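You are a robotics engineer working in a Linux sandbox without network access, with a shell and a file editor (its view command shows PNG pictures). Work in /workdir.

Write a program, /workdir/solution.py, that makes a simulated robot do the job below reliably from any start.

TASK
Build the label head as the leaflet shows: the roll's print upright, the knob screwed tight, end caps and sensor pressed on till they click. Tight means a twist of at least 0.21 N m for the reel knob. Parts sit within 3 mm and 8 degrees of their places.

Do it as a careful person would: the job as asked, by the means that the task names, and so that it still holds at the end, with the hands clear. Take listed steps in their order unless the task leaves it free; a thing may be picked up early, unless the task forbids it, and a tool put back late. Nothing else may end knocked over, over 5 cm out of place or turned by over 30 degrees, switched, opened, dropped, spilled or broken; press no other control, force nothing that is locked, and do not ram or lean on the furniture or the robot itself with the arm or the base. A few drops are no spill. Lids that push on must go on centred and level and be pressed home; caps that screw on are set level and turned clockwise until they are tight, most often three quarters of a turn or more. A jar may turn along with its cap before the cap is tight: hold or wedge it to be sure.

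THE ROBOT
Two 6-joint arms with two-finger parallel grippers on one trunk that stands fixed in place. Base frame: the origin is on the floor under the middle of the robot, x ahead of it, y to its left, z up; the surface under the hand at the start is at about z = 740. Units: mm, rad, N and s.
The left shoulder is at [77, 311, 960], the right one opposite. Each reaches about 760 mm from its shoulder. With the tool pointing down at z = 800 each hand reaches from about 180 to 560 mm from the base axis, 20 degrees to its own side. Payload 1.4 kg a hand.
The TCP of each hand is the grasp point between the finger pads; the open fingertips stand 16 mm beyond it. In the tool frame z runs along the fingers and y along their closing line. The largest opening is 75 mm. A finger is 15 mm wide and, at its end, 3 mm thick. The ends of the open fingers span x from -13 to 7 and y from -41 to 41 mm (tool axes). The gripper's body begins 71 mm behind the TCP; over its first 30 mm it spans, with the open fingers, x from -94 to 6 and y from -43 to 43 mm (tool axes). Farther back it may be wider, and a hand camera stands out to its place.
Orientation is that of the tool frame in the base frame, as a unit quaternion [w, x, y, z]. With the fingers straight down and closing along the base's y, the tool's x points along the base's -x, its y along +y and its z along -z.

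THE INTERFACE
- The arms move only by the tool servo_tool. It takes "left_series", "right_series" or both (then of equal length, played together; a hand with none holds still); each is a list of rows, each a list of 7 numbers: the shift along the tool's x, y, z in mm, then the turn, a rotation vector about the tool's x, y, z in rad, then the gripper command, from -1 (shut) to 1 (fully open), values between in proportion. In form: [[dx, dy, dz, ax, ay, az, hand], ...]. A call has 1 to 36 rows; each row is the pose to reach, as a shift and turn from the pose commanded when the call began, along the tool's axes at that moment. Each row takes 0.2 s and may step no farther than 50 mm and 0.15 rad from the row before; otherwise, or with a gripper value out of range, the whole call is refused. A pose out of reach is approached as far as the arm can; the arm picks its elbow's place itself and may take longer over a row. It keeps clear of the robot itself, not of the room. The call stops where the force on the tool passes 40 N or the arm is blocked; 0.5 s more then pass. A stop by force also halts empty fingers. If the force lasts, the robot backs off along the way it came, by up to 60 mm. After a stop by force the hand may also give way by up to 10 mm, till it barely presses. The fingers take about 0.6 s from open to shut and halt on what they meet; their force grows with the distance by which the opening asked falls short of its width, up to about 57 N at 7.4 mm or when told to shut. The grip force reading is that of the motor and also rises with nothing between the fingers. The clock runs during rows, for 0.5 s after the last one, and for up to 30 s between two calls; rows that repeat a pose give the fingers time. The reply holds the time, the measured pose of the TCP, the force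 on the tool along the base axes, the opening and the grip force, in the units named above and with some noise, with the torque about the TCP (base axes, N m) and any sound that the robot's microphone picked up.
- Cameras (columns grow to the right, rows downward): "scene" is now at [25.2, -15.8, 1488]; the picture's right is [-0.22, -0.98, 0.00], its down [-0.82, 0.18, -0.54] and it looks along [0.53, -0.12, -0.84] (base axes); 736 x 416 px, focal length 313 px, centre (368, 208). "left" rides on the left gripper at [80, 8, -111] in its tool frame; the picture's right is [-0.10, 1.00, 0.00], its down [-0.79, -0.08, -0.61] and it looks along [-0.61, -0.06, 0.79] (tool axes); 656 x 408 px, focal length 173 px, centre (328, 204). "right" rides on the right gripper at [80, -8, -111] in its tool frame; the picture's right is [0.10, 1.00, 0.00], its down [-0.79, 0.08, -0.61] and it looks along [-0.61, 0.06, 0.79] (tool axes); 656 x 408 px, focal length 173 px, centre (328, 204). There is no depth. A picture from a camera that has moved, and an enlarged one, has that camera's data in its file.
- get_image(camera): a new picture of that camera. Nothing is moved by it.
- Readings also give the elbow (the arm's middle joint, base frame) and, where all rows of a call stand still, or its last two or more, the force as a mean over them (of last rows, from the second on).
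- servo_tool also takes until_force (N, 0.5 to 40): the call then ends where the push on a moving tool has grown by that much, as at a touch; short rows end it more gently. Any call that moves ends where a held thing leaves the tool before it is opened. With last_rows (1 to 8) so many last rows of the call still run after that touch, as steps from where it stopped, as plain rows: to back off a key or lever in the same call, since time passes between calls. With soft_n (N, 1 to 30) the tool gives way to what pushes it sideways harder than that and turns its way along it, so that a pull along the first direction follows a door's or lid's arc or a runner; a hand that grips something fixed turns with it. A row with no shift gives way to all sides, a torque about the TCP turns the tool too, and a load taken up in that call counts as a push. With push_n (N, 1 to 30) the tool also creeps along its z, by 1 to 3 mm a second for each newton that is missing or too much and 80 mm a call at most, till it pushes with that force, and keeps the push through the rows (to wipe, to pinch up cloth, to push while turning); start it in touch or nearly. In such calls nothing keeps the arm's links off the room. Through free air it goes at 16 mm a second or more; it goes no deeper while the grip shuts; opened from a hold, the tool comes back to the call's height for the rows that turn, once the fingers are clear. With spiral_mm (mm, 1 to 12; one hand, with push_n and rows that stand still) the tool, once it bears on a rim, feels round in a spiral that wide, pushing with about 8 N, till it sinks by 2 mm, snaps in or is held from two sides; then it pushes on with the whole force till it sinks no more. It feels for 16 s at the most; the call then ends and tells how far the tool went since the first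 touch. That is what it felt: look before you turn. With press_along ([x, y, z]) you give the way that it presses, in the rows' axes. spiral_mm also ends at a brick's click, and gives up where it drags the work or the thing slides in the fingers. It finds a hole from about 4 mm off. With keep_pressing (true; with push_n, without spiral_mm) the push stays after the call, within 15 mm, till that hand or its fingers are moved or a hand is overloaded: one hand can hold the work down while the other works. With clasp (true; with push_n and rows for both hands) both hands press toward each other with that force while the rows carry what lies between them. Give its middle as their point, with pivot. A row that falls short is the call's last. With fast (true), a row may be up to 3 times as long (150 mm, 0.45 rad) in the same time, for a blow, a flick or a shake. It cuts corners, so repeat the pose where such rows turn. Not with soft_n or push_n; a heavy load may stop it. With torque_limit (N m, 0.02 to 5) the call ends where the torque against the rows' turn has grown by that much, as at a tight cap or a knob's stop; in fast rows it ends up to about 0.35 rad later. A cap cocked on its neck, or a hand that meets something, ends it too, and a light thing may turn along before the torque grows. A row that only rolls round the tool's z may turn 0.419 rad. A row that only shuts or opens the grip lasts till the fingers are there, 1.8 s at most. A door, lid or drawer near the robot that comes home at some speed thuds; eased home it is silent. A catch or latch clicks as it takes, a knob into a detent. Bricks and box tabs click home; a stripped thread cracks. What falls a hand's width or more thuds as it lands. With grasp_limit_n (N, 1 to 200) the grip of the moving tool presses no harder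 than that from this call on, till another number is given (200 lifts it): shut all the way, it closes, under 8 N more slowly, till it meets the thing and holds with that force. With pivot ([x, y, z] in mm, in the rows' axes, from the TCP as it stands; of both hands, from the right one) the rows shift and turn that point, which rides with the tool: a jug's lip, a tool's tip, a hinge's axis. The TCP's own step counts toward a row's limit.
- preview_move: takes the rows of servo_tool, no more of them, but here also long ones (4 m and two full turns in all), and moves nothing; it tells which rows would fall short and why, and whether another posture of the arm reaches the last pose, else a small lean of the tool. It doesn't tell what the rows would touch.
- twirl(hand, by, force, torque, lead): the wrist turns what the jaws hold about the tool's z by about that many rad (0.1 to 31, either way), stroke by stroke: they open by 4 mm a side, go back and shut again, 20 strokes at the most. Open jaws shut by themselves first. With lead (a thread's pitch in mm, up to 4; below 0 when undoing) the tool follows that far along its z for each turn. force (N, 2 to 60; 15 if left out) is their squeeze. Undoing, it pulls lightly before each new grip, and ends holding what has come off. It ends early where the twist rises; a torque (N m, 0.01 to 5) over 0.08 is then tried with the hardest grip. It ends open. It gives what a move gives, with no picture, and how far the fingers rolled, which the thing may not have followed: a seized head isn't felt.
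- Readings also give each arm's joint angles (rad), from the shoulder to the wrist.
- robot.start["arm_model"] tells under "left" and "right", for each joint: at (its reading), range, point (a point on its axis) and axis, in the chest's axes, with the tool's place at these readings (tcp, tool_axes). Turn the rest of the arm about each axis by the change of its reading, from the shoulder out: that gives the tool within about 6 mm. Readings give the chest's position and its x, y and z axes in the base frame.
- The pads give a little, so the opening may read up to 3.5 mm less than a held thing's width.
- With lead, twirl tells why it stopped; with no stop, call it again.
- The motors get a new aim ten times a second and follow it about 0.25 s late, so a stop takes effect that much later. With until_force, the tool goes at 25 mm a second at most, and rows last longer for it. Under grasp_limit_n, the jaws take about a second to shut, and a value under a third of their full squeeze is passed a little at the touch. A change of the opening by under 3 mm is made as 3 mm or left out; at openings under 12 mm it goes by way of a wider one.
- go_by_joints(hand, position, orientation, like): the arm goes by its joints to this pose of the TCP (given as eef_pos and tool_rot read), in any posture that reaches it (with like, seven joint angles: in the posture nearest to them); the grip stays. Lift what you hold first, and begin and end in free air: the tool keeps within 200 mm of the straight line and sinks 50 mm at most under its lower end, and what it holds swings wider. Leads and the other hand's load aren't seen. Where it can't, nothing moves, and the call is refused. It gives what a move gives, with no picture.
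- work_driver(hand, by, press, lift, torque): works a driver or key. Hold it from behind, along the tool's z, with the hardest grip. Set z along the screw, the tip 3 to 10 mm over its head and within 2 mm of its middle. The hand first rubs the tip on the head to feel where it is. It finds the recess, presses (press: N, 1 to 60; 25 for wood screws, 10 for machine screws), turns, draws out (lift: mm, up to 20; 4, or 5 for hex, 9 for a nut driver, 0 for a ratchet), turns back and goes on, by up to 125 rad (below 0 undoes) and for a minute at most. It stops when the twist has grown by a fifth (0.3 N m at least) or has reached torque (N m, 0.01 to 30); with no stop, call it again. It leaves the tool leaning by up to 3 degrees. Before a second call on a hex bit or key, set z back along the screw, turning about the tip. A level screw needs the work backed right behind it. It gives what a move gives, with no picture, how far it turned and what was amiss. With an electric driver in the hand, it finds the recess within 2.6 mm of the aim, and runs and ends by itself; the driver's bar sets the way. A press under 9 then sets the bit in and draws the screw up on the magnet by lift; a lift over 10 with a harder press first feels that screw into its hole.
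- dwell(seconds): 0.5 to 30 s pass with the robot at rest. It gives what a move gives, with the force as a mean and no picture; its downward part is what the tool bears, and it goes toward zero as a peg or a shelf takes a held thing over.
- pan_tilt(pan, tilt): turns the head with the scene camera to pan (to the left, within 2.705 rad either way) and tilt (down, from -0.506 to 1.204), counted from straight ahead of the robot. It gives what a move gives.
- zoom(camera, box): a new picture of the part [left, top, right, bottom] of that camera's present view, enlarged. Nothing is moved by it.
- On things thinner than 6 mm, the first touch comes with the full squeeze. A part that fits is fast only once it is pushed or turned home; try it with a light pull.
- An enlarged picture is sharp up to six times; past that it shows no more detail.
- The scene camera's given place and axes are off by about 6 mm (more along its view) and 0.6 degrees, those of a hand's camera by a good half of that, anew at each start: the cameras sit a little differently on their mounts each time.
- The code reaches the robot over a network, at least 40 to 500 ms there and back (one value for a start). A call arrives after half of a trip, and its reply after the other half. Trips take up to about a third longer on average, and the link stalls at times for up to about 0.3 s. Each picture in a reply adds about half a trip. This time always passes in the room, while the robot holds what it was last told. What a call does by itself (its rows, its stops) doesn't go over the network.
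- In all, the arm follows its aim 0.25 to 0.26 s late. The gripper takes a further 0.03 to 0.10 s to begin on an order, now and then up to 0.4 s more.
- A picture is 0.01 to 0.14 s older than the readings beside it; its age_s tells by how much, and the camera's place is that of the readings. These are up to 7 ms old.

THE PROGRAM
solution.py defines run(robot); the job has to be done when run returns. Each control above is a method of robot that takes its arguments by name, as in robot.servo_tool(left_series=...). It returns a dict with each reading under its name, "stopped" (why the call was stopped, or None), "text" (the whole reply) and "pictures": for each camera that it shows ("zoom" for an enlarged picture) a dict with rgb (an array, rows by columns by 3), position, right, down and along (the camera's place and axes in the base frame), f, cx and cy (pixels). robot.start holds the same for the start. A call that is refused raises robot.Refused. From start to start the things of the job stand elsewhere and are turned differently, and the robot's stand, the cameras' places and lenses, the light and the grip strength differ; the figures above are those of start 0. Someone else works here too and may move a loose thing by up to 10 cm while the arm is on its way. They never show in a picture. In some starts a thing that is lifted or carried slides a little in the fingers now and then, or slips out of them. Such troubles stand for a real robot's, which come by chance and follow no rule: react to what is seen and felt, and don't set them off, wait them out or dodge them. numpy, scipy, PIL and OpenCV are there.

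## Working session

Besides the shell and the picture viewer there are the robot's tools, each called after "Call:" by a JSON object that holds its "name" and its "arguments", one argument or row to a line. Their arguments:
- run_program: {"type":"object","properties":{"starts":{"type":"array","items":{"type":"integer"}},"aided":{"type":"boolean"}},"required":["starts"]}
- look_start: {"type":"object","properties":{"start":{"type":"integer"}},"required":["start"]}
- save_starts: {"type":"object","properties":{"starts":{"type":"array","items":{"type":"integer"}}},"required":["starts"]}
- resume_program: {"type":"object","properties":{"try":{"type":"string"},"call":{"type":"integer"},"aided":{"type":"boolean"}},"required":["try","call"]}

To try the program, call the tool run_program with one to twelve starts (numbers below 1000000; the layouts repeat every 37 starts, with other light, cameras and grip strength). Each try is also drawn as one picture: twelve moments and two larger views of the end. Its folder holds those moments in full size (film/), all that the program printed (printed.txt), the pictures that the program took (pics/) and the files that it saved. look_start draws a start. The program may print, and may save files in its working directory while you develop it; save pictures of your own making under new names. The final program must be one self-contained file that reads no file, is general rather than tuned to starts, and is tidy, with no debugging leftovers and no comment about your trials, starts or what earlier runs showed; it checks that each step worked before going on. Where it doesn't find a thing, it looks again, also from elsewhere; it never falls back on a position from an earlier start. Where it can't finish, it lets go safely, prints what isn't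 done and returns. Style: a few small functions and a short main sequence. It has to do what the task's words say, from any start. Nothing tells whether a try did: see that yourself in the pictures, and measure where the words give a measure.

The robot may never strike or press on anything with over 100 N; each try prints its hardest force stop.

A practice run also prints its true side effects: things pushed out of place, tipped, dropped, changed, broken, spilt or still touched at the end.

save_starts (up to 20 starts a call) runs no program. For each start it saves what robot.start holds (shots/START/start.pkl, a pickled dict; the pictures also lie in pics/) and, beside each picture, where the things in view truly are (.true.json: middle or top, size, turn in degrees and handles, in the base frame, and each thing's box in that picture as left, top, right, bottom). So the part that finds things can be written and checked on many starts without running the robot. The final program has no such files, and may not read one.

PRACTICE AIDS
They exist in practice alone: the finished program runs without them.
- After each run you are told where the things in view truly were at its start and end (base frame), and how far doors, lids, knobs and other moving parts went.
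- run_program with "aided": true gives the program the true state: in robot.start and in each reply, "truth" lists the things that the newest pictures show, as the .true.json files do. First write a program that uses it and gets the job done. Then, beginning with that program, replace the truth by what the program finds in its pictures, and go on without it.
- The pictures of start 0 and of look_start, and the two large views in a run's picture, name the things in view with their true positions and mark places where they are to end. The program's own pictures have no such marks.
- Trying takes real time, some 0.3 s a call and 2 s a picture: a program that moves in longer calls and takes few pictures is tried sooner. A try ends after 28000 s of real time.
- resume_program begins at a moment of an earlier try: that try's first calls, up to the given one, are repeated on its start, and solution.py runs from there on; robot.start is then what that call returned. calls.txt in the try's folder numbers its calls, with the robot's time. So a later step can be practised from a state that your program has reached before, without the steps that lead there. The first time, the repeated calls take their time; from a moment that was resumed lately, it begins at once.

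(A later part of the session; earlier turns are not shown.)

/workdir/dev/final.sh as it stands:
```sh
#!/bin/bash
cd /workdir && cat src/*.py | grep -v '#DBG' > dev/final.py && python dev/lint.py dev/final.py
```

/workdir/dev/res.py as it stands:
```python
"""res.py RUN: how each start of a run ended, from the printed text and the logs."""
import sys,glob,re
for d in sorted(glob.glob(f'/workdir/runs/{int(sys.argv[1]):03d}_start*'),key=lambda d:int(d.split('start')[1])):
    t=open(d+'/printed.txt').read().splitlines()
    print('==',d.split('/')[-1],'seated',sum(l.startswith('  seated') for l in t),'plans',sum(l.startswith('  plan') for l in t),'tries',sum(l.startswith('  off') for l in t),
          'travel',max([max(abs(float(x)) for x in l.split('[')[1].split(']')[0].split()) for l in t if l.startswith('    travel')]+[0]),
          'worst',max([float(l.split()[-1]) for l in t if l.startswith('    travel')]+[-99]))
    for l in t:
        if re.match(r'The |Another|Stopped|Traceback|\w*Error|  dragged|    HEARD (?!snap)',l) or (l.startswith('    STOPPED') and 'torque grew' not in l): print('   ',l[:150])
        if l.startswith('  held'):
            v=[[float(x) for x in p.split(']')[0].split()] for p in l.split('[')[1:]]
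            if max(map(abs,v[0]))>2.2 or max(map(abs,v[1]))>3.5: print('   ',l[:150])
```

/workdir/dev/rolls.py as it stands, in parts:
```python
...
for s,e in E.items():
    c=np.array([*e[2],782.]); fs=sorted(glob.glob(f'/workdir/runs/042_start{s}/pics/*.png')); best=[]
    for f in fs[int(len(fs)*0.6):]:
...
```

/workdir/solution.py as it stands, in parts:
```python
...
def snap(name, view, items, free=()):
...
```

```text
truly, at the start (base frame, mm): label head plate middle [532.0, -30.0, 786.0], turned 166.0 degrees; reel hub middle [369.0, 174.0, 762.0], turned 28.0 degrees; narrow label roll middle [574.0, 249.0, 760.0], turned -140.0 degrees; reel disc middle [709.0, 229.0, 747.0], turned 116.0 degrees; guide roller middle [602.0, -264.0, 761.0], turned -29.0 degrees; guide roller middle [491.0, 293.0, 761.0], turned 106.0 degrees; drive roller middle [391.0, -247.0, 761.0], turned 147.0 degrees; card core middle [456.0, -176.0, 761.0], turned -73.0 degrees; peel block middle [470.0, -410.0, 761.0], turned -43.0 degrees; reel knob middle [395.0, 295.0, 748.0], turned 165.0 degrees; end cap middle [430.0, -323.0, 747.0], turned -133.0 degrees; end cap middle [627.0, -314.0, 747.0], turned 4.0 degrees; gap sensor middle [552.0, -513.0, 749.0], turned 91.0 degrees
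truly, at the end (base frame, mm): label head plate middle [531.0, -30.0, 786.0], turned 166.0 degrees; reel hub middle [613.0, -72.0, 781.0], turned -40.0 degrees; narrow label roll middle [614.0, -72.0, 782.0], turned 157.0 degrees; reel disc middle [614.0, -72.0, 811.0], turned 79.0 degrees; guide roller middle [533.0, -72.0, 780.0], turned -94.0 degrees; guide roller middle [572.0, 6.0, 780.0], turned 153.0 degrees; drive roller middle [481.0, -43.0, 780.0], turned 75.0 degrees; card core middle [420.0, -38.0, 780.0], turned -113.0 degrees; peel block middle [446.0, 38.0, 777.0], turned -15.0 degrees; reel knob middle [613.0, -72.0, 827.0], turned 2.0 degrees; end cap middle [533.0, -72.0, 808.0], turned -129.0 degrees; end cap middle [571.0, 6.0, 808.0], turned -37.0 degrees; gap sensor middle [513.0, 21.0, 780.0], turned 166.0 degrees
..........................................................................................................................................................................................................................................................................................................................................................................................................................................................................................................................................................................................................................................................................................................................................................................................................................................................................................................................................................................................................................................................................................................................................................................................................................................................................................................................................................................................................................................................................................................................................................................................................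.........................................................................................................................................................................................................................................................................................................................................................................................................................................................................................................................................................................................................................................................................................................................................................................................................................................................................................................................................................................................

start 6024: the program ran to its end; ended at 1167 s after 643 calls; force stops 0; side effects: none; picture: runs/045_start6024/film.png
truly, at the start (base frame, mm): label head plate middle [465.0, -75.0, 786.0], turned 86.0 degrees; reel hub middle [310.0, -122.0, 762.0], turned 88.0 degrees; narrow label roll middle [373.0, 185.0, 760.0], turned 5.0 degrees; reel disc middle [650.0, 267.0, 747.0], turned -24.0 degrees; guide roller middle [672.0, -156.0, 761.0], turned 86.0 degrees; guide roller middle [349.0, 109.0, 761.0], turned -6.0 degrees; drive roller middle [403.0, -287.0, 761.0], turned -21.0 degrees; card core middle [558.0, -322.0, 761.0], turned -96.0 degrees; peel block middle [341.0, -311.0, 761.0], turned 137.0 degrees; reel knob middle [461.0, 238.0, 748.0], turned 82.0 degrees; end cap middle [542.0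, -267.0, 747.0], turned -162.0 degrees; end cap middle [537.0, -386.0, 747.0], turned 35.0 degrees; gap sensor middle [452.0, -439.0, 749.0], turned 109.0 degrees
truly, at the end (base frame, mm): label head plate middle [534.0, -55.0, 786.0], turned 90.0 degrees; reel hub middle [514.0, -145.0, 781.0], turned 48.0 degrees; narrow label roll middle [515.0, -145.0, 782.0], turned 45.0 degrees; reel disc middle [514.0, -145.0, 811.0], turned -91.0 degrees; guide roller middle [494.0, -66.0, 780.0], turned 9.0 degrees; guide roller middle [579.0, -85.0, 780.0], turned -88.0 degrees; drive roller middle [509.0, -10.0, 780.0], turned 90.0 degrees; card core middle [498.0, 52.0, 780.0], turned -154.0 degrees; peel block middle [579.0, 46.0, 777.0], turned -89.0 degrees; reel knob middle [514.0, -145.0, 827.0], turned -173.0 degrees; end cap middle [494.0, -67.0, 808.0], turned -143.0 degrees; end cap middle [579.0, -85.0, 808.0], turned 56.0 degrees; gap sensor middle [579.0, -25.0, 780.0], turned 90.0 degrees
.................................................................................................................................................................................................................................................................................................................................................................................................................................................................................................................................................................................................................................................................................................................................................................................................................................................................................................................................................................................................................................................................................................................................................................................................................................................................................................................................................................................................................................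..................................................................................................................................................................................................................................................................................................................................................................................................................................................................................................................................................................................................................................................................................................................................................................................................................................................................................................................................................................................................................................................................................................................................................................
```

```bash
cd /workdir && dev/final.sh | head -2 && cp dev/final.py solution.py && rm -rf src_045 && cp -r src src_045; python dev/res.py 45 | grep -v "  held" | uniq -c; for f in runs/045_start*/printed.txt; do awk -v f=$f '/^  plan /{on=0; for(i=1;i<NF;i++) if($i=="tilt" && $(i+1)<-15){on=1; printf "\n%s %s %s: ", substr(f,10,9), $3, $(i+1)}} on&&/STOPPED/{printf "STOP "} on&&/^  raise/{printf "r%s ",$2} on&&/^    settle/{gsub(/[][]/," "); printf "z%s/F%s ", $4, $NF} /^  grip/{on=0}' $f; done; echo; echo "last three tighten readings:"; for f in runs/045_start*/printed.txt; do grep "  tighten" $f | tail -3 | awk '{printf "%s ", $NF}'; echo -n "| "; done; echo; grep -c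 "HEARD" runs/045_start*/printed.txt | cut -d: -f2 | tr '\n' ' '; grep -h HEARD runs/045_start*/printed.txt | sort | uniq -c
```

```text
1738 lines; longer than 120: []
undefined set()
      1 == 045_start5994 seated 12 plans 14 tries 12 travel 7.0 worst -0.0
      1 == 045_start5995 seated 12 plans 17 tries 18 travel 6.2 worst 0.4
      1     Another try (front guide roller): it is no longer where it was.
      1 == 045_start5999 seated 12 plans 15 tries 16 travel 5.8 worst 3.2
      1         STOPPED stopped in row 4 (left hand): the held thing left the tool; the commanded pose is now the measured one .0] | left joints allow a turn abou
      1     Another try (label roll): it slipped out of the fingers.
      1         STOPPED stopped in row 4 (left hand): the held thing left the tool; the commanded pose is now the measured one .0] | left joints allow a turn abou
      1     Another try (label roll): it slipped out of the fingers.
      1 == 045_start6002 seated 12 plans 18 tries 13 travel 5.1 worst 1.8
      1     Another try (left): the plate was not seen in one place throughout.
      1         STOPPED stopped in row 4 (left hand): the held thing left the tool; the commanded pose is now the measured one 24.0] | left joints allow a turn ab
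      1     Another try (label roll): it slipped out of the fingers.
      1 == 045_start6005 seated 12 plans 16 tries 13 travel 8.9 worst 1.3
      1 == 045_start6008 seated 12 plans 14 tries 22 travel 7.4 worst -0.1
      1 == 045_start6011 seated 12 plans 15 tries 13 travel 7.9 worst -0.3
      1 == 045_start6012 seated 12 plans 14 tries 20 travel 5.7 worst -0.5
      1 == 045_start6013 seated 12 plans 16 tries 12 travel 7.0 worst -0.8
      1 == 045_start6014 seated 12 plans 13 tries 23 travel 5.4 worst -0.6
      1 == 045_start6018 seated 12 plans 18 tries 12 travel 7.0 worst 1.3
      1     Another try (reel disc): it is no longer where it was.
      1 == 045_start6024 seated 12 plans 20 tries 12 travel 6.5 worst -0.2
      1     Another try (left): the plate was not seen in one place throughout.
      1         STOPPED stopped in row 1 (left hand): the held thing left the tool; the commanded pose is now the measured one 4.0] | left joints allow a turn abo
      1     Another try (reel knob): it slipped out of the fingers.
      1         STOPPED stopped in row 4 (right hand): the held thing left the tool; the commanded pose is now the measured one 9] | right joints allow a turn abo
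      1     Another try (back guide roller): it slipped out of the fingers.

start5994 sensor -39: r3.9 z0.55/F1. z-0.54/F1.9 
start5995 sensor -36: r3.4 z-0.37/F1.6 z0./F-0.7 
start5999 sensor -39: r3.8 z-1.11/F0.1 
start6002 end -24: r1.8 z-0.01/F0.2 z-0.12/F0.5 
start6002 block -24: r0 z-0.1/F-1. 
start6002 sensor -39: r3.9 z0.18/F0.6 
start6005 sensor -39: r3.8 z0.31/F1.5 
start6008 sensor -39: r3.8 z0.39/F0. 
start6011 sensor -39: r3.9 z0.39/F1.9 
start6014 sensor -39: r3.8 z0.07/F0.5 
start6018 sensor -39: r3.8 z-1.08/F1.1 
start6024 knob -42: r0 z-0.44/F0.7 z-0.16/F-0.2 
last three tighten readings:
0.22 0.29 0.56 | 0.37 0.29 0.38 | 0.38 0.33 0.35 | 0.24 0.51 0.32 | 0.29 0.33 0.61 | 0.23 0.39 0.43 | 0.3 0.25 0.49 | 0.35 0.42 0.55 | 0.37 0.3 0.36 | 0.4 0.33 0.45 | 0.45 0.28 0.41 | 0.32 0.37 0.38 | 
3 3 3 3 3 3 3 3 3 3 3 3      36     HEARD snap
```

```bash
cd /workdir && cmp solution.py dev/final.py && grep -c "DBG\|truth\|pickle\|/workdir\|snap(" solution.py; grep -n "open(" solution.py; md5sum solution.py
```

```text
0
e12c28b6bc81c6ff8d3267055f708a2e  solution.py
```

Call:
{"name": "run_program", "arguments": {
  "starts": [7032,7033,7034,7036,7037,7039,7040,7042,7043,7045,7046,7051]
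}}

```text
start 7032: the program ran to its end; ended at 1044 s after 586 calls; force stops 0; side effects: none; picture: runs/046_start7032/film.png
truly, at the start (base frame, mm): label head plate middle [378.0, -177.0, 786.0], turned 176.0 degrees; reel hub middle [383.0, 330.0, 762.0], turned -90.0 degrees; narrow label roll middle [430.0, 124.0, 760.0], turned 68.0 degrees; reel disc middle [305.0, 10.0, 747.0], turned -33.0 degrees; guide roller middle [357.0, 254.0, 761.0], turned 19.0 degrees; guide roller middle [476.0, 273.0, 761.0], turned 91.0 degrees; drive roller middle [293.0, -301.0, 761.0], turned 126.0 degrees; card core middle [468.0, -483.0, 761.0], turned 65.0 degrees; peel block middle [300.0, -477.0, 761.0], turned 40.0 degrees; reel knob middle [343.0, 175.0, 748.0], turned -163.0 degrees; end cap middle [448.0, 49.0, 747.0], turned 32.0 degrees; end cap middle [581.0, -336.0, 747.0], turned 34.0 degrees; gap sensor middle [508.0, -417.0, 749.0], turned -52.0 degrees
truly, at the end (base frame, mm): label head plate middle [464.0, -144.0, 786.0], turned 170.0 degrees; reel hub middle [549.0, -179.0, 781.0], turned 106.0 degrees; narrow label roll middle [549.0, -179.0, 782.0], turned -29.0 degrees; reel disc middle [549.0, -179.0, 811.0], turned 57.0 degrees; guide roller middle [501.0, -105.0, 780.0], turned 99.0 degrees; guide roller middle [469.0, -186.0, 780.0], turned -174.0 degrees; drive roller middle [415.0, -161.0, 780.0], turned 78.0 degrees; card core middle [354.0, -161.0, 780.0], turned 132.0 degrees; peel block middle [373.0, -82.0, 777.0], turned -10.0 degrees; reel knob middle [549.0, -180.0, 827.0], turned 21.0 degrees; end cap middle [501.0, -105.0, 808.0], turned -9.0 degrees; end cap middle [469.0, -186.0, 808.0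], turned -135.0 degrees; gap sensor middle [442.0, -95.0, 780.0], turned 170.0 degrees
Another try (left): the plate was not seen in one place throughout.

start 7033: the program ran to its end; ended at 935 s after 570 calls; force stops 0; side effects: none; picture: runs/046_start7033/film.png
truly, at the start (base frame, mm): label head plate middle [466.0, -117.0, 786.0], turned 174.0 degrees; reel hub middle [401.0, 64.0, 762.0], turned 55.0 degrees; narrow label roll middle [410.0, 350.0, 760.0], turned -35.0 degrees; reel disc middle [490.0, 234.0, 747.0], turned 139.0 degrees; guide roller middle [314.0, 28.0, 761.0], turned 2.0 degrees; guide roller middle [335.0, 171.0, 761.0], turned 19.0 degrees; drive roller middle [524.0, -461.0, 761.0], turned 52.0 degrees; card core middle [344.0, -286.0, 761.0], turned -110.0 degrees; peel block middle [280.0, -155.0, 761.0], turned -100.0 degrees; reel knob middle [557.0, 90.0, 748.0], turned 10.0 degrees; end cap middle [645.0, -137.0, 747.0], turned 78.0 degrees; end cap middle [584.0, -252.0, 747.0], turned 49.0 degrees; gap sensor middle [579.0, -379.0, 749.0], turned -150.0 degrees
truly, at the end (base frame, mm): label head plate middle [466.0, -118.0, 786.0], turned 174.0 degrees; reel hub middle [553.0, -147.0, 781.0], turned -28.0 degrees; narrow label roll middle [553.0, -147.0, 782.0], turned -152.0 degrees; reel disc middle [553.0, -147.0, 811.0], turned 24.0 degrees; guide roller middle [473.0, -159.0, 780.0], turned 132.0 degrees; guide roller middle [501.0, -76.0, 780.0], turned -119.0 degrees; drive roller middle [418.0, -137.0, 780.0], turned 82.0 degrees; card core middle [357.0, -141.0, 780.0], turned 140.0 degrees; peel block middle [372.0, -62.0, 777.0], turned 173.0 degrees; reel knob middle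 [553.0, -148.0, 827.0], turned -123.0 degrees; end cap middle [473.0, -159.0, 808.0], turned 26.0 degrees; end cap middle [501.0, -76.0, 808.0], turned -82.0 degrees; gap sensor middle [441.0, -70.0, 780.0], turned 173.0 degrees
Another try (back guide roller): it slipped out of the fingers.

start 7034: the program ran to its end; ended at 1074 s after 584 calls; force stops 0; side effects: none; picture: runs/046_start7034/film.png
truly, at the start (base frame, mm): label head plate middle [456.0, 32.0, 786.0], turned 8.0 degrees; reel hub middle [302.0, 219.0, 762.0], turned -93.0 degrees; narrow label roll middle [271.0, 335.0, 760.0], turned 32.0 degrees; reel disc middle [407.0, 249.0, 747.0], turned 163.0 degrees; guide roller middle [481.0, -96.0, 761.0], turned -152.0 degrees; guide roller middle [417.0, 355.0, 761.0], turned -91.0 degrees; drive roller middle [310.0, -278.0, 761.0], turned 56.0 degrees; card core middle [385.0, -214.0, 761.0], turned 30.0 degrees; peel block middle [293.0, -177.0, 761.0], turned 141.0 degrees; reel knob middle [497.0, 170.0, 748.0], turned -131.0 degrees; end cap middle [418.0, -144.0, 747.0], turned -154.0 degrees; end cap middle [375.0, -333.0, 747.0], turned -42.0 degrees; gap sensor middle [547.0, -424.0, 749.0], turned 141.0 degrees
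truly, at the end (base frame, mm): label head plate middle [456.0, 32.0, 786.0], turned 8.0 degrees; reel hub middle [365.0, 39.0, 781.0], turned -143.0 degrees; narrow label roll middle [365.0, 40.0, 782.0], turned -13.0 degrees; reel disc middle [364.0, 39.0, 811.0], turned 178.0 degrees; guide roller middle [439.0, 70.0, 780.0], turned 164.0 degrees; guide roller middle [432.0, -17.0, 780.0], turned 38.0 degrees; drive roller middle [497.0, 63.0, 780.0], turned -82.0 degrees; card core middle [556.0, 82.0, 780.0], turned 16.0 degrees; peel block middle [562.0, 1.0, 777.0], turned -172.0 degrees; reel knob middle [364.0, 39.0, 827.0], turned 152.0 degrees; end cap middle [432.0, -17.0, 808.0], turned -73.0 degrees; end cap middle [438.0, 70.0, 808.0], turned 64.0 degrees; gap sensor middle [492.0, -9.0, 780.0], turned -173.0 degrees
Another try (reel hub): it is no longer where it was.
Another try (front end cap): it slipped out of the fingers.

start 7036: the program ran to its end; ended at 1086 s after 605 calls; force stops 0; side effects: none; picture: runs/046_start7036/film.png
truly, at the start (base frame, mm): label head plate middle [514.0, 68.0, 786.0], turned -88.0 degrees; reel hub middle [488.0, 382.0, 762.0], turned -32.0 degrees; narrow label roll middle [425.0, 494.0, 760.0], turned -151.0 degrees; reel disc middle [380.0, 86.0, 747.0], turned 90.0 degrees; guide roller middle [394.0, 348.0, 761.0], turned -97.0 degrees; guide roller middle [394.0, 272.0, 761.0], turned -114.0 degrees; drive roller middle [626.0, -316.0, 761.0], turned 42.0 degrees; card core middle [604.0, -116.0, 761.0], turned 137.0 degrees; peel block middle [455.0, -121.0, 761.0], turned -53.0 degrees; reel knob middle [578.0, 315.0, 748.0], turned -115.0 degrees; end cap middle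 [542.0, -229.0, 747.0], turned 30.0 degrees; end cap middle [590.0, -246.0, 747.0], turned 141.0 degrees; gap sensor middle [719.0, -221.0, 749.0], turned -22.0 degrees
truly, at the end (base frame, mm): label head plate middle [515.0, 69.0, 786.0], turned -88.0 degrees; reel hub middle [532.0, 159.0, 781.0], turned -163.0 degrees; narrow label roll middle [532.0, 159.0, 782.0], turned -3.0 degrees; reel disc middle [533.0, 159.0, 811.0], turned -72.0 degrees; guide roller middle [555.0, 83.0, 780.0], turned 112.0 degrees; guide roller middle [469.0, 97.0, 780.0], turned 144.0 degrees; drive roller middle [541.0, 25.0, 780.0], turned 93.0 degrees; card core middle [554.0, -36.0, 780.0], turned 87.0 degrees; peel block middle [473.0, -33.0, 777.0], turned 91.0 degrees; reel knob middle [533.0, 160.0, 827.0], turned 127.0 degrees; end cap middle [555.0, 82.0, 808.0], turned 15.0 degrees; end cap middle [470.0, 98.0, 808.0], turned 165.0 degrees; gap sensor middle [471.0, 38.0, 780.0], turned -88.0 degrees
Another try (label roll): it slipped out of the fingers.
Another try (card core): it is no longer where it was.

start 7037: the program ran to its end; ended at 896 s after 558 calls; force stops 0; side effects: none; picture: runs/046_start7037/film.png
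truly, at the start (base frame, mm): label head plate middle [431.0, -76.0, 786.0], turned -9.0 degrees; reel hub middle [573.0, 357.0, 762.0], turned 137.0 degrees; narrow label roll middle [365.0, 409.0, 760.0], turned 127.0 degrees; reel disc middle [423.0, 216.0, 747.0], turned 136.0 degrees; guide roller middle [632.0, 146.0, 761.0], turned -180.0 degrees; guide roller middle [419.0, 111.0, 761.0], turned 24.0 degrees; drive roller middle [415.0, -320.0, 761.0], turned 141.0 degrees; card core middle [523.0, -253.0, 761.0], turned -133.0 degrees; peel block middle [473.0, -378.0, 761.0], turned 102.0 degrees; reel knob middle [529.0, 197.0, 748.0], turned 109.0 degrees; end cap middle [337.0, -216.0, 747.0], turned -107.0 degrees; end cap middle [636.0, -274.0, 747.0], turned 39.0 degrees; gap sensor middle [666.0, -193.0, 749.0], turned -66.0 degrees
truly, at the end (base frame, mm): label head plate middle [431.0, -77.0, 786.0], turned -9.0 degrees; reel hub middle [346.0, -42.0, 781.0], turned 99.0 degrees; narrow label roll middle [347.0, -42.0, 782.0], turned -179.0 degrees; reel disc middle [345.0, -43.0, 811.0], turned -126.0 degrees; guide roller middle [426.0, -36.0, 780.0], turned 103.0 degrees; guide roller middle [395.0, -117.0, 780.0], turned -97.0 degrees; drive roller middle [479.0, -59.0, 780.0], turned 170.0 degrees; card core middle [542.0, -58.0, 780.0], turned 171.0 degrees; peel block middle [523.0, -137.0, 777.0], turned 171.0 degrees; reel knob middle [346.0, -42.0, 827.0], turned 176.0 degrees; end cap middle [426.0, -35.0, 808.0], turned 2.0 degrees; end cap middle [394.0, -116.0, 808.0], turned 20.0 degrees; gap sensor middle [454.0, -126.0, 780.0], turned 170.0 degrees
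Another try (peel block): something is in the way of the right hand.

start 7039: the program ran to its end; ended at 1055 s after 509 calls; force stops 0; side effects: none; picture: runs/046_start7039/film.png
truly, at the start (base frame, mm): label head plate middle [430.0, 0.0, 786.0], turned -90.0 degrees; reel hub middle [239.0, 229.0, 762.0], turned -61.0 degrees; narrow label roll middle [514.0, 344.0, 760.0], turned 61.0 degrees; reel disc middle [586.0, 94.0, 747.0], turned -7.0 degrees; guide roller middle [297.0, 102.0, 761.0], turned 111.0 degrees; guide roller middle [484.0, 256.0, 761.0], turned 53.0 degrees; drive roller middle [341.0, -391.0, 761.0], turned 163.0 degrees; card core middle [314.0, -270.0, 761.0], turned 27.0 degrees; peel block middle [283.0, -325.0, 761.0], turned -20.0 degrees; reel knob middle [336.0, 301.0, 748.0], turned 94.0 degrees; end cap middle [629.0, -19.0, 747.0], turned 104.0 degrees; end cap middle [374.0, -476.0, 747.0], turned 83.0 degrees; gap sensor middle [410.0, -213.0, 749.0], turned -29.0 degrees
truly, at the end (base frame, mm): label head plate middle [431.0, 1.0, 786.0], turned -90.0 degrees; reel hub middle [451.0, 90.0, 781.0], turned 52.0 degrees; narrow label roll middle [451.0, 90.0, 782.0], turned -81.0 degrees; reel disc middle [451.0, 90.0, 811.0], turned -67.0 degrees; guide roller middle [471.0, 12.0, 780.0], turned 140.0 degrees; guide roller middle [387.0, 31.0, 780.0], turned 12.0 degrees; drive roller middle [456.0, -45.0, 780.0], turned -91.0 degrees; card core middle [466.0, -106.0, 780.0], turned -87.0 degrees; peel block middle [385.0, -99.0, 777.0], turned 91.0 degrees; reel knob middle [452.0, 90.0, 827.0], turned -75.0 degrees; end cap middle [386.0, 31.0, 808.0], turned 37.0 degrees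; end cap middle [471.0, 12.0, 808.0], turned 149.0 degrees; gap sensor middle [386.0, -29.0, 780.0], turned -91.0 degrees

start 7040: the program ran to its end; ended at 1265 s after 614 calls; force stops 0; side effects: none; picture: runs/046_start7040/film.png
truly, at the start (base frame, mm): label head plate middle [579.0, -122.0, 786.0], turned 1.0 degrees; reel hub middle [543.0, 151.0, 762.0], turned -61.0 degrees; narrow label roll middle [451.0, 309.0, 760.0], turned 47.0 degrees; reel disc middle [374.0, 70.0, 747.0], turned -60.0 degrees; guide roller middle [447.0, 380.0, 761.0], turned 125.0 degrees; guide roller middle [662.0, 65.0, 761.0], turned -168.0 degrees; drive roller middle [381.0, -303.0, 761.0], turned 55.0 degrees; card core middle [403.0, -234.0, 761.0], turned -13.0 degrees; peel block middle [470.0, -387.0, 761.0], turned -156.0 degrees; reel knob middle [639.0, 195.0, 748.0], turned 150.0 degrees; end cap middle [471.0, -2.0, 747.0], turned 91.0 degrees; end cap middle [796.0, -286.0, 747.0], turned -154.0 degrees; gap sensor middle [526.0, -262.0, 749.0], turned -34.0 degrees
truly, at the end (base frame, mm): label head plate middle [579.0, -121.0, 786.0], turned 1.0 degrees; reel hub middle [488.0, -103.0, 781.0], turned 179.0 degrees; narrow label roll middle [487.0, -103.0, 782.0], turned 61.0 degrees; reel disc middle [488.0, -102.0, 811.0], turned -97.0 degrees; guide roller middle [549.0, -167.0, 780.0], turned 26.0 degrees; guide roller middle [566.0, -82.0, 780.0], turned -168.0 degrees; drive roller middle [623.0, -96.0, 780.0], turned -179.0 degrees; card core middle [684.0, -84.0, 780.0], turned 47.0 degrees; peel block middle [679.0, -165.0, 777.0], turned -180.0 degrees; reel knob middle [488.0, -102.0, 827.0], turned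 70.0 degrees; end cap middle [549.0, -167.0, 808.0], turned 72.0 degrees; end cap middle [566.0, -81.0, 808.0], turned -155.0 degrees; gap sensor middle [609.0, -166.0, 780.0], turned 0.0 degrees

start 7042: the program ran to its end; ended at 1322 s after 782 calls; force stops 0; side effects: none; picture: runs/046_start7042/film.png
truly, at the start (base frame, mm): label head plate middle [513.0, -108.0, 786.0], turned -98.0 degrees; reel hub middle [639.0, 123.0, 762.0], turned -68.0 degrees; narrow label roll middle [389.0, 115.0, 760.0], turned 83.0 degrees; reel disc middle [686.0, -14.0, 747.0], turned -76.0 degrees; guide roller middle [526.0, 323.0, 761.0], turned 8.0 degrees; guide roller middle [485.0, 75.0, 761.0], turned 84.0 degrees; drive roller middle [391.0, -322.0, 761.0], turned 126.0 degrees; card core middle [378.0, -238.0, 761.0], turned 0.0 degrees; peel block middle [372.0, -10.0, 761.0], turned 157.0 degrees; reel knob middle [393.0, 265.0, 748.0], turned 70.0 degrees; end cap middle [635.0, -247.0, 747.0], turned -27.0 degrees; gap sensor middle [663.0, -458.0, 749.0], turned -169.0 degrees
truly, at the end (base frame, mm): label head plate middle [513.0, -107.0, 786.0], turned -98.0 degrees; reel hub middle [546.0, -21.0, 781.0], turned -123.0 degrees; narrow label roll middle [546.0, -22.0, 782.0], turned -5.0 degrees; reel disc middle [545.0, -22.0, 811.0], turned -44.0 degrees; guide roller middle [474.0, -72.0, 780.0], turned 13.0 degrees; guide roller middle [555.0, -101.0, 780.0], turned 45.0 degrees; drive roller middle [532.0, -156.0, 780.0], turned 83.0 degrees; card core middle [534.0, -218.0, 780.0], turned -138.0 degrees; peel block middle [454.0, -199.0, 777.0], turned -98.0 degrees; reel knob middle [546.0, -21.0, 827.0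], turned -74.0 degrees; end cap middle [473.0, -71.0, 808.0], turned -82.0 degrees; end cap middle [555.0, -101.0, 808.0], turned -65.0 degrees; gap sensor middle [465.0, -131.0, 780.0], turned 82.0 degrees
Another try (reel disc): it is out of reach.
Another try (reel knob): it slipped out of the fingers.
Another try (reel knob): it is no longer where it was.
Another try (gap sensor): it does not go on.

start 7043: the program ran to its end; ended at 1044 s after 619 calls; force stops 0; side effects: none; picture: runs/046_start7043/film.png
truly, at the start (base frame, mm): label head plate middle [484.0, -117.0, 786.0], turned -90.0 degrees; reel hub middle [447.0, 146.0, 762.0], turned 102.0 degrees; narrow label roll middle [638.0, 84.0, 760.0], turned -38.0 degrees; reel disc middle [336.0, -31.0, 747.0], turned 43.0 degrees; guide roller middle [434.0, 49.0, 761.0], turned 93.0 degrees; guide roller middle [560.0, 85.0, 761.0], turned 102.0 degrees; drive roller middle [333.0, -134.0, 761.0], turned -68.0 degrees; card core middle [466.0, -384.0, 761.0], turned -13.0 degrees; peel block middle [678.0, -131.0, 761.0], turned -78.0 degrees; reel knob middle [639.0, 178.0, 748.0], turned 63.0 degrees; end cap middle [683.0, -60.0, 747.0], turned 106.0 degrees; end cap middle [540.0, -293.0, 747.0], turned -95.0 degrees; gap sensor middle [479.0, -453.0, 749.0], turned 10.0 degrees
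truly, at the end (base frame, mm): label head plate middle [484.0, -118.0, 786.0], turned -90.0 degrees; reel hub middle [505.0, -27.0, 781.0], turned -18.0 degrees; narrow label roll middle [504.0, -27.0, 782.0], turned -116.0 degrees; reel disc middle [504.0, -28.0, 811.0], turned 107.0 degrees; guide roller middle [439.0, -88.0, 780.0], turned -51.0 degrees; guide roller middle [524.0, -105.0, 780.0], turned -37.0 degrees; drive roller middle [509.0, -163.0, 780.0], turned -1.0 degrees; card core middle [519.0, -224.0, 780.0], turned -145.0 degrees; peel block middle [439.0, -217.0, 777.0], turned -91.0 degrees; reel knob middle [505.0, -28.0, 827.0], turned -59.0 degrees; end cap middle [439.0, -87.0, 808.0], turned 126.0 degrees; end cap middle [524.0, -106.0, 808.0], turned -96.0 degrees; gap sensor middle [439.0, -147.0, 780.0], turned -91.0 degrees
Another try (card core): it is no longer where it was.

start 7045: the program ran to its end; ended at 965 s after 584 calls; force stops 0; side effects: none; picture: runs/046_start7045/film.png
truly, at the start (base frame, mm): label head plate middle [478.0, -113.0, 786.0], turned -102.0 degrees; reel hub middle [370.0, 107.0, 762.0], turned 23.0 degrees; narrow label roll middle [377.0, 329.0, 760.0], turned -9.0 degrees; reel disc middle [515.0, 183.0, 747.0], turned 140.0 degrees; guide roller middle [659.0, 131.0, 761.0], turned -148.0 degrees; guide roller middle [620.0, -73.0, 761.0], turned 26.0 degrees; drive roller middle [345.0, -490.0, 761.0], turned 49.0 degrees; card core middle [408.0, -328.0, 761.0], turned -170.0 degrees; peel block middle [341.0, -405.0, 761.0], turned -79.0 degrees; reel knob middle [380.0, 244.0, 748.0], turned 115.0 degrees; end cap middle [634.0, -167.0, 747.0], turned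 144.0 degrees; end cap middle [631.0, -253.0, 747.0], turned -162.0 degrees; gap sensor middle [639.0, -345.0, 749.0], turned 174.0 degrees
truly, at the end (base frame, mm): label head plate middle [427.0, -107.0, 786.0], turned -102.0 degrees; reel hub middle [464.0, -23.0, 781.0], turned -4.0 degrees; narrow label roll middle [465.0, -22.0, 782.0], turned -71.0 degrees; reel disc middle [464.0, -23.0, 811.0], turned 11.0 degrees; guide roller middle [389.0, -68.0, 780.0], turned 162.0 degrees; guide roller middle [469.0, -104.0, 780.0], turned 44.0 degrees; drive roller middle [443.0, -156.0, 780.0], turned 169.0 degrees; card core middle [441.0, -219.0, 780.0], turned 32.0 degrees; peel block middle [363.0, -196.0, 777.0], turned 78.0 degrees; reel knob middle [465.0, -23.0, 827.0], turned -42.0 degrees; end cap middle [469.0, -103.0, 808.0], turned 92.0 degrees; end cap middle [389.0, -69.0, 808.0], turned 154.0 degrees; gap sensor middle [377.0, -128.0, 780.0], turned -102.0 degrees
Another try (left): the plate was not seen in one place throughout.

start 7046: the program ran to its end; ended at 1072 s after 588 calls; force stops 0; side effects: none; picture: runs/046_start7046/film.png
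truly, at the start (base frame, mm): label head plate middle [347.0, -104.0, 786.0], turned 61.0 degrees; reel hub middle [284.0, 116.0, 762.0], turned -95.0 degrees; narrow label roll middle [327.0, 240.0, 760.0], turned -19.0 degrees; reel disc middle [580.0, 141.0, 747.0], turned -171.0 degrees; guide roller middle [530.0, -88.0, 761.0], turned -42.0 degrees; guide roller middle [510.0, 68.0, 761.0], turned -105.0 degrees; drive roller middle [410.0, -522.0, 761.0], turned 47.0 degrees; card core middle [273.0, -302.0, 761.0], turned -149.0 degrees; peel block middle [533.0, 5.0, 761.0], turned -144.0 degrees; reel knob middle [445.0, 221.0, 748.0], turned -160.0 degrees; end cap middle [304.0, -430.0, 747.0], turned 71.0 degrees; end cap middle [440.0, -460.0, 747.0], turned -66.0 degrees; gap sensor middle [585.0, -460.0, 749.0], turned 37.0 degrees
truly, at the end (base frame, mm): label head plate middle [347.0, -104.0, 786.0], turned 61.0 degrees; reel hub middle [286.0, -173.0, 781.0], turned -4.0 degrees; narrow label roll middle [286.0, -173.0, 782.0], turned -35.0 degrees; reel disc middle [286.0, -172.0, 811.0], turned 125.0 degrees; guide roller middle [372.0, -152.0, 780.0], turned 104.0 degrees; guide roller middle [307.0, -95.0, 780.0], turned 47.0 degrees; drive roller middle [347.0, -53.0, 780.0], turned -120.0 degrees; card core middle [368.0, 6.0, 780.0], turned -92.0 degrees; peel block middle [435.0, -40.0, 777.0], turned -119.0 degrees; reel knob middle [285.0, -173.0, 827.0], turned 0.0 degrees; end cap middle [306.0, -95.0, 808.0], turned 178.0 degrees; end cap middle [371.0, -152.0, 808.0], turned 38.0 degrees; gap sensor middle [401.0, -100.0, 780.0], turned -121.0 degrees

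start 7051: the program ran to its end; ended at 1199 s after 659 calls; force stops 0; side effects: none; picture: runs/046_start7051/film.png
truly, at the start (base frame, mm): label head plate middle [584.0, -54.0, 786.0], turned -88.0 degrees; reel hub middle [372.0, 204.0, 762.0], turned 179.0 degrees; narrow label roll middle [438.0, 82.0, 760.0], turned 4.0 degrees; reel disc middle [495.0, 349.0, 747.0], turned 164.0 degrees; guide roller middle [576.0, 253.0, 761.0], turned -110.0 degrees; guide roller middle [692.0, 214.0, 761.0], turned 132.0 degrees; drive roller middle [526.0, -262.0, 761.0], turned 176.0 degrees; card core middle [557.0, -376.0, 761.0], turned 119.0 degrees; peel block middle [371.0, -13.0, 761.0], turned -73.0 degrees; reel knob middle [551.0, 127.0, 748.0], turned 180.0 degrees; end cap middle [406.0, -313.0, 747.0], turned 173.0 degrees; end cap middle [611.0, -385.0, 747.0], turned 107.0 degrees; gap sensor middle [623.0, -282.0, 749.0], turned -110.0 degrees
truly, at the end (base frame, mm): label head plate middle [584.0, -54.0, 786.0], turned -88.0 degrees; reel hub middle [600.0, 36.0, 781.0], turned 116.0 degrees; narrow label roll middle [601.0, 36.0, 782.0], turned 79.0 degrees; reel disc middle [600.0, 37.0, 811.0], turned 141.0 degrees; guide roller middle [538.0, -26.0, 780.0], turned 155.0 degrees; guide roller middle [624.0, -40.0, 780.0], turned 108.0 degrees; drive roller middle [610.0, -98.0, 780.0], turned -176.0 degrees; card core middle [624.0, -158.0, 780.0], turned -141.0 degrees; peel block middle [542.0, -156.0, 777.0], turned 93.0 degrees; reel knob middle [600.0, 36.0, 827.0], turned 134.0 degrees; end cap middle [538.0, -26.0, 808.0], turned -76.0 degrees; end cap middle [623.0, -41.0, 808.0], turned 89.0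 degrees; gap sensor middle [540.0, -86.0, 780.0], turned -88.0 degrees
```

```bash
cd /workdir && cat > dev/ends46.py <<'EOF'
import numpy as np
from ends42 import S
E={7032:[(464,-144,170),(549,-179),(549,-179),(549,-179),(501,-105),(469,-186),(415,-161,78),(354,-161),(373,-82,-10),(549,-180),(501,-105),(469,-186),(442,-95,170)],
7033:[(466,-118,174),(553,-147),(553,-147),(553,-147),(473,-159),(501,-76),(418,-137,82),(357,-141),(372,-62,173),(553,-148),(473,-159),(501,-76),(441,-70,173)],
7034:[(456,32,8),(365,39),(365,40),(364,39),(439,70),(432,-17),(497,63,-82),(556,82),(562,1,-172),(364,39),(432,-17),(438,70),(492,-9,-173)],
7036:[(515,69,-88),(532,159),(532,159),(533,159),(555,83),(469,97),(541,25,93),(554,-36),(473,-33,91),(533,160),(555,82),(470,98),(471,38,-88)],
7037:[(431,-77,-9),(346,-42),(347,-42),(345,-43),(426,-36),(395,-117),(479,-59,170),(542,-58),(523,-137,171),(346,-42),(426,-35),(394,-116),(454,-126,170)],
7039:[(431,1,-90),(451,90),(451,90),(451,90),(471,12),(387,31),(456,-45,-91),(466,-106),(385,-99,91),(452,90),(386,31),(471,12),(386,-29,-91)],
7040:[(579,-121,1),(488,-103),(487,-103),(488,-102),(549,-167),(566,-82),(623,-96,-179),(684,-84),(679,-165,-180),(488,-102),(549,-167),(566,-81),(609,-166,0)],
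7042:[(513,-107,-98),(546,-21),(546,-22),(545,-22),(474,-72),(555,-101),(532,-156,83),(534,-218),(454,-199,-98),(546,-21),(473,-71),(555,-101),(465,-131,82)],
7043:[(484,-118,-90),(505,-27),(504,-27),(504,-28),(439,-88),(524,-105),(509,-163,-1),(519,-224),(439,-217,-91),(505,-28),(439,-87),(524,-106),(439,-147,-91)],
7045:[(427,-107,-102),(464,-23),(465,-22),(464,-23),(389,-68),(469,-104),(443,-156,169),(441,-219),(363,-196,78),(465,-23),(469,-103),(389,-69),(377,-128,-102)],
7046:[(347,-104,61),(286,-173),(286,-173),(286,-172),(372,-152),(307,-95),(347,-53,-120),(368,6),(435,-40,-119),(285,-173),(306,-95),(371,-152),(401,-100,-121)],
7051:[(584,-54,-88),(600,36),(601,36),(600,37),(538,-26),(624,-40),(610,-98,-176),(624,-158),(542,-156,93),(600,36),(538,-26),(623,-41),(540,-86,-88)]}
if __name__=='__main__':
  for s,(p,*parts) in E.items():
    a=np.radians(p[2]); R=np.array([[np.cos(a),np.sin(a)],[-np.sin(a),np.cos(a)]])
    d=[min(np.linalg.norm(R@(np.array(q[:2])-p[:2])-c) for c in seats) for q,seats in zip(parts,S)]
    t=[abs((parts[k][2]-p[2]+per/2)%per-per/2) for k,per in ((5,90),(7,180),(11,180))]
    print(s,round(max(d),1),'mm',max(t),'deg',end=' | ')
EOF
cd dev && python ends46.py; echo; sed -e 's/ends42/ends46/; s/042_start/046_start/; s/rolls42/rolls46/; s/%5/%6/; s/k+5/k+6/; s/,5)\]/,6)]/; s/300/230/g' rolls.py > rolls46.py && python rolls46.py; cd ..; grep -n pan_tilt runs/046_start7037/calls.txt | tail -2; ls runs/046_start7037/pics | grep png | tail -32 | tr '\n' ' '; cmp solution.py runs/046_start7051/solution.py && echo same
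```

```text
7032 0.7 mm 2.0 deg | 7033 1.7 mm 2.0 deg | 7034 1.2 mm 1.0 deg | 7036 1.3 mm 1.0 deg | 7037 2.1 mm 1.0 deg | 7039 1.4 mm 1.0 deg | 7040 1.7 mm 1.0 deg | 7042 1.7 mm 1.0 deg | 7043 1.4 mm 1.0 deg | 7045 1.3 mm 1.0 deg | 7046 1.7 mm 2.0 deg | 7051 1.1 mm 2.0 deg | 
465:465 764.2 s pan_tilt
523:523 848.3 s pan_tilt
487_zoom.png 491_right.png 492_zoom.png 504_zoom.png 513_scene.png 514_zoom.png 516_zoom.png 519_zoom.png 521_zoom.png 524_right.png 525_zoom.png 529_right.png 530_zoom.png 538_right.png 539_zoom.png 550_right.png 551_zoom.png 553_zoom.png 557_zoom.png 559_zoom.png 562_zoom.png 573_scene.png 574_zoom.png 576_zoom.png 579_zoom.png 581_zoom.png 584_right.png 585_zoom.png 588_right.png 589_zoom.png 603_right.png 604_zoom.png same
```

View /workdir/pics/rolls46.png

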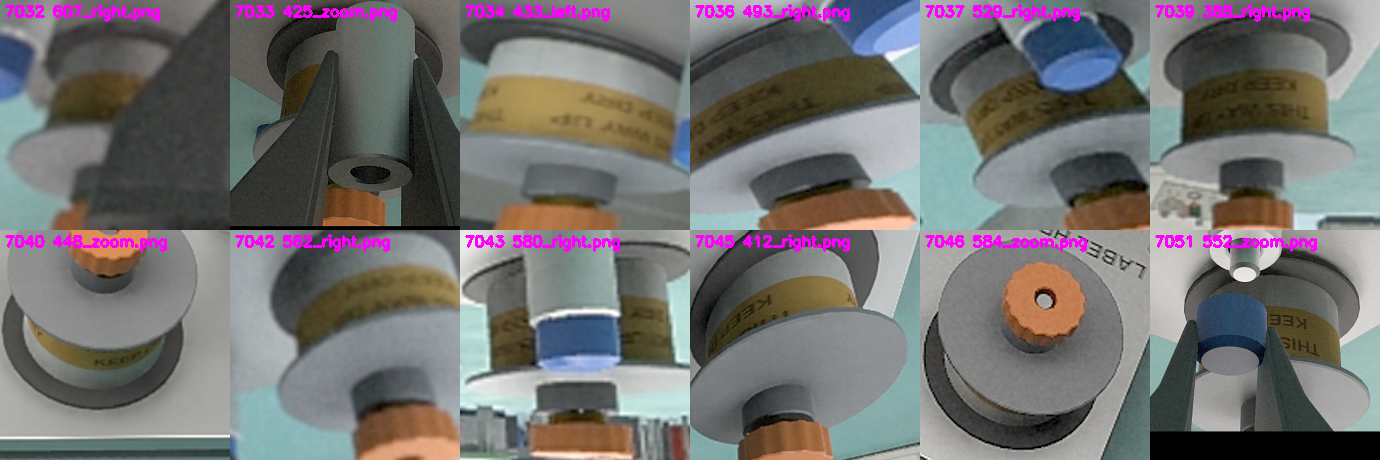

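```bash
cd /workdir && md5sum solution.py dev/final.py && wc -l solution.py && python3 -c "import ast;ast.parse(open('solution.py').read());print('parses')" && (grep -nE "DBG|truth|open\(|pickle|np\.load|imread|imwrite" solution.py || echo "no debugging leftovers or file access")
```

```text
e12c28b6bc81c6ff8d3267055f708a2e  solution.py
e12c28b6bc81c6ff8d3267055f708a2e  dev/final.py
1737 solution.py
parses
no debugging leftovers or file access
```

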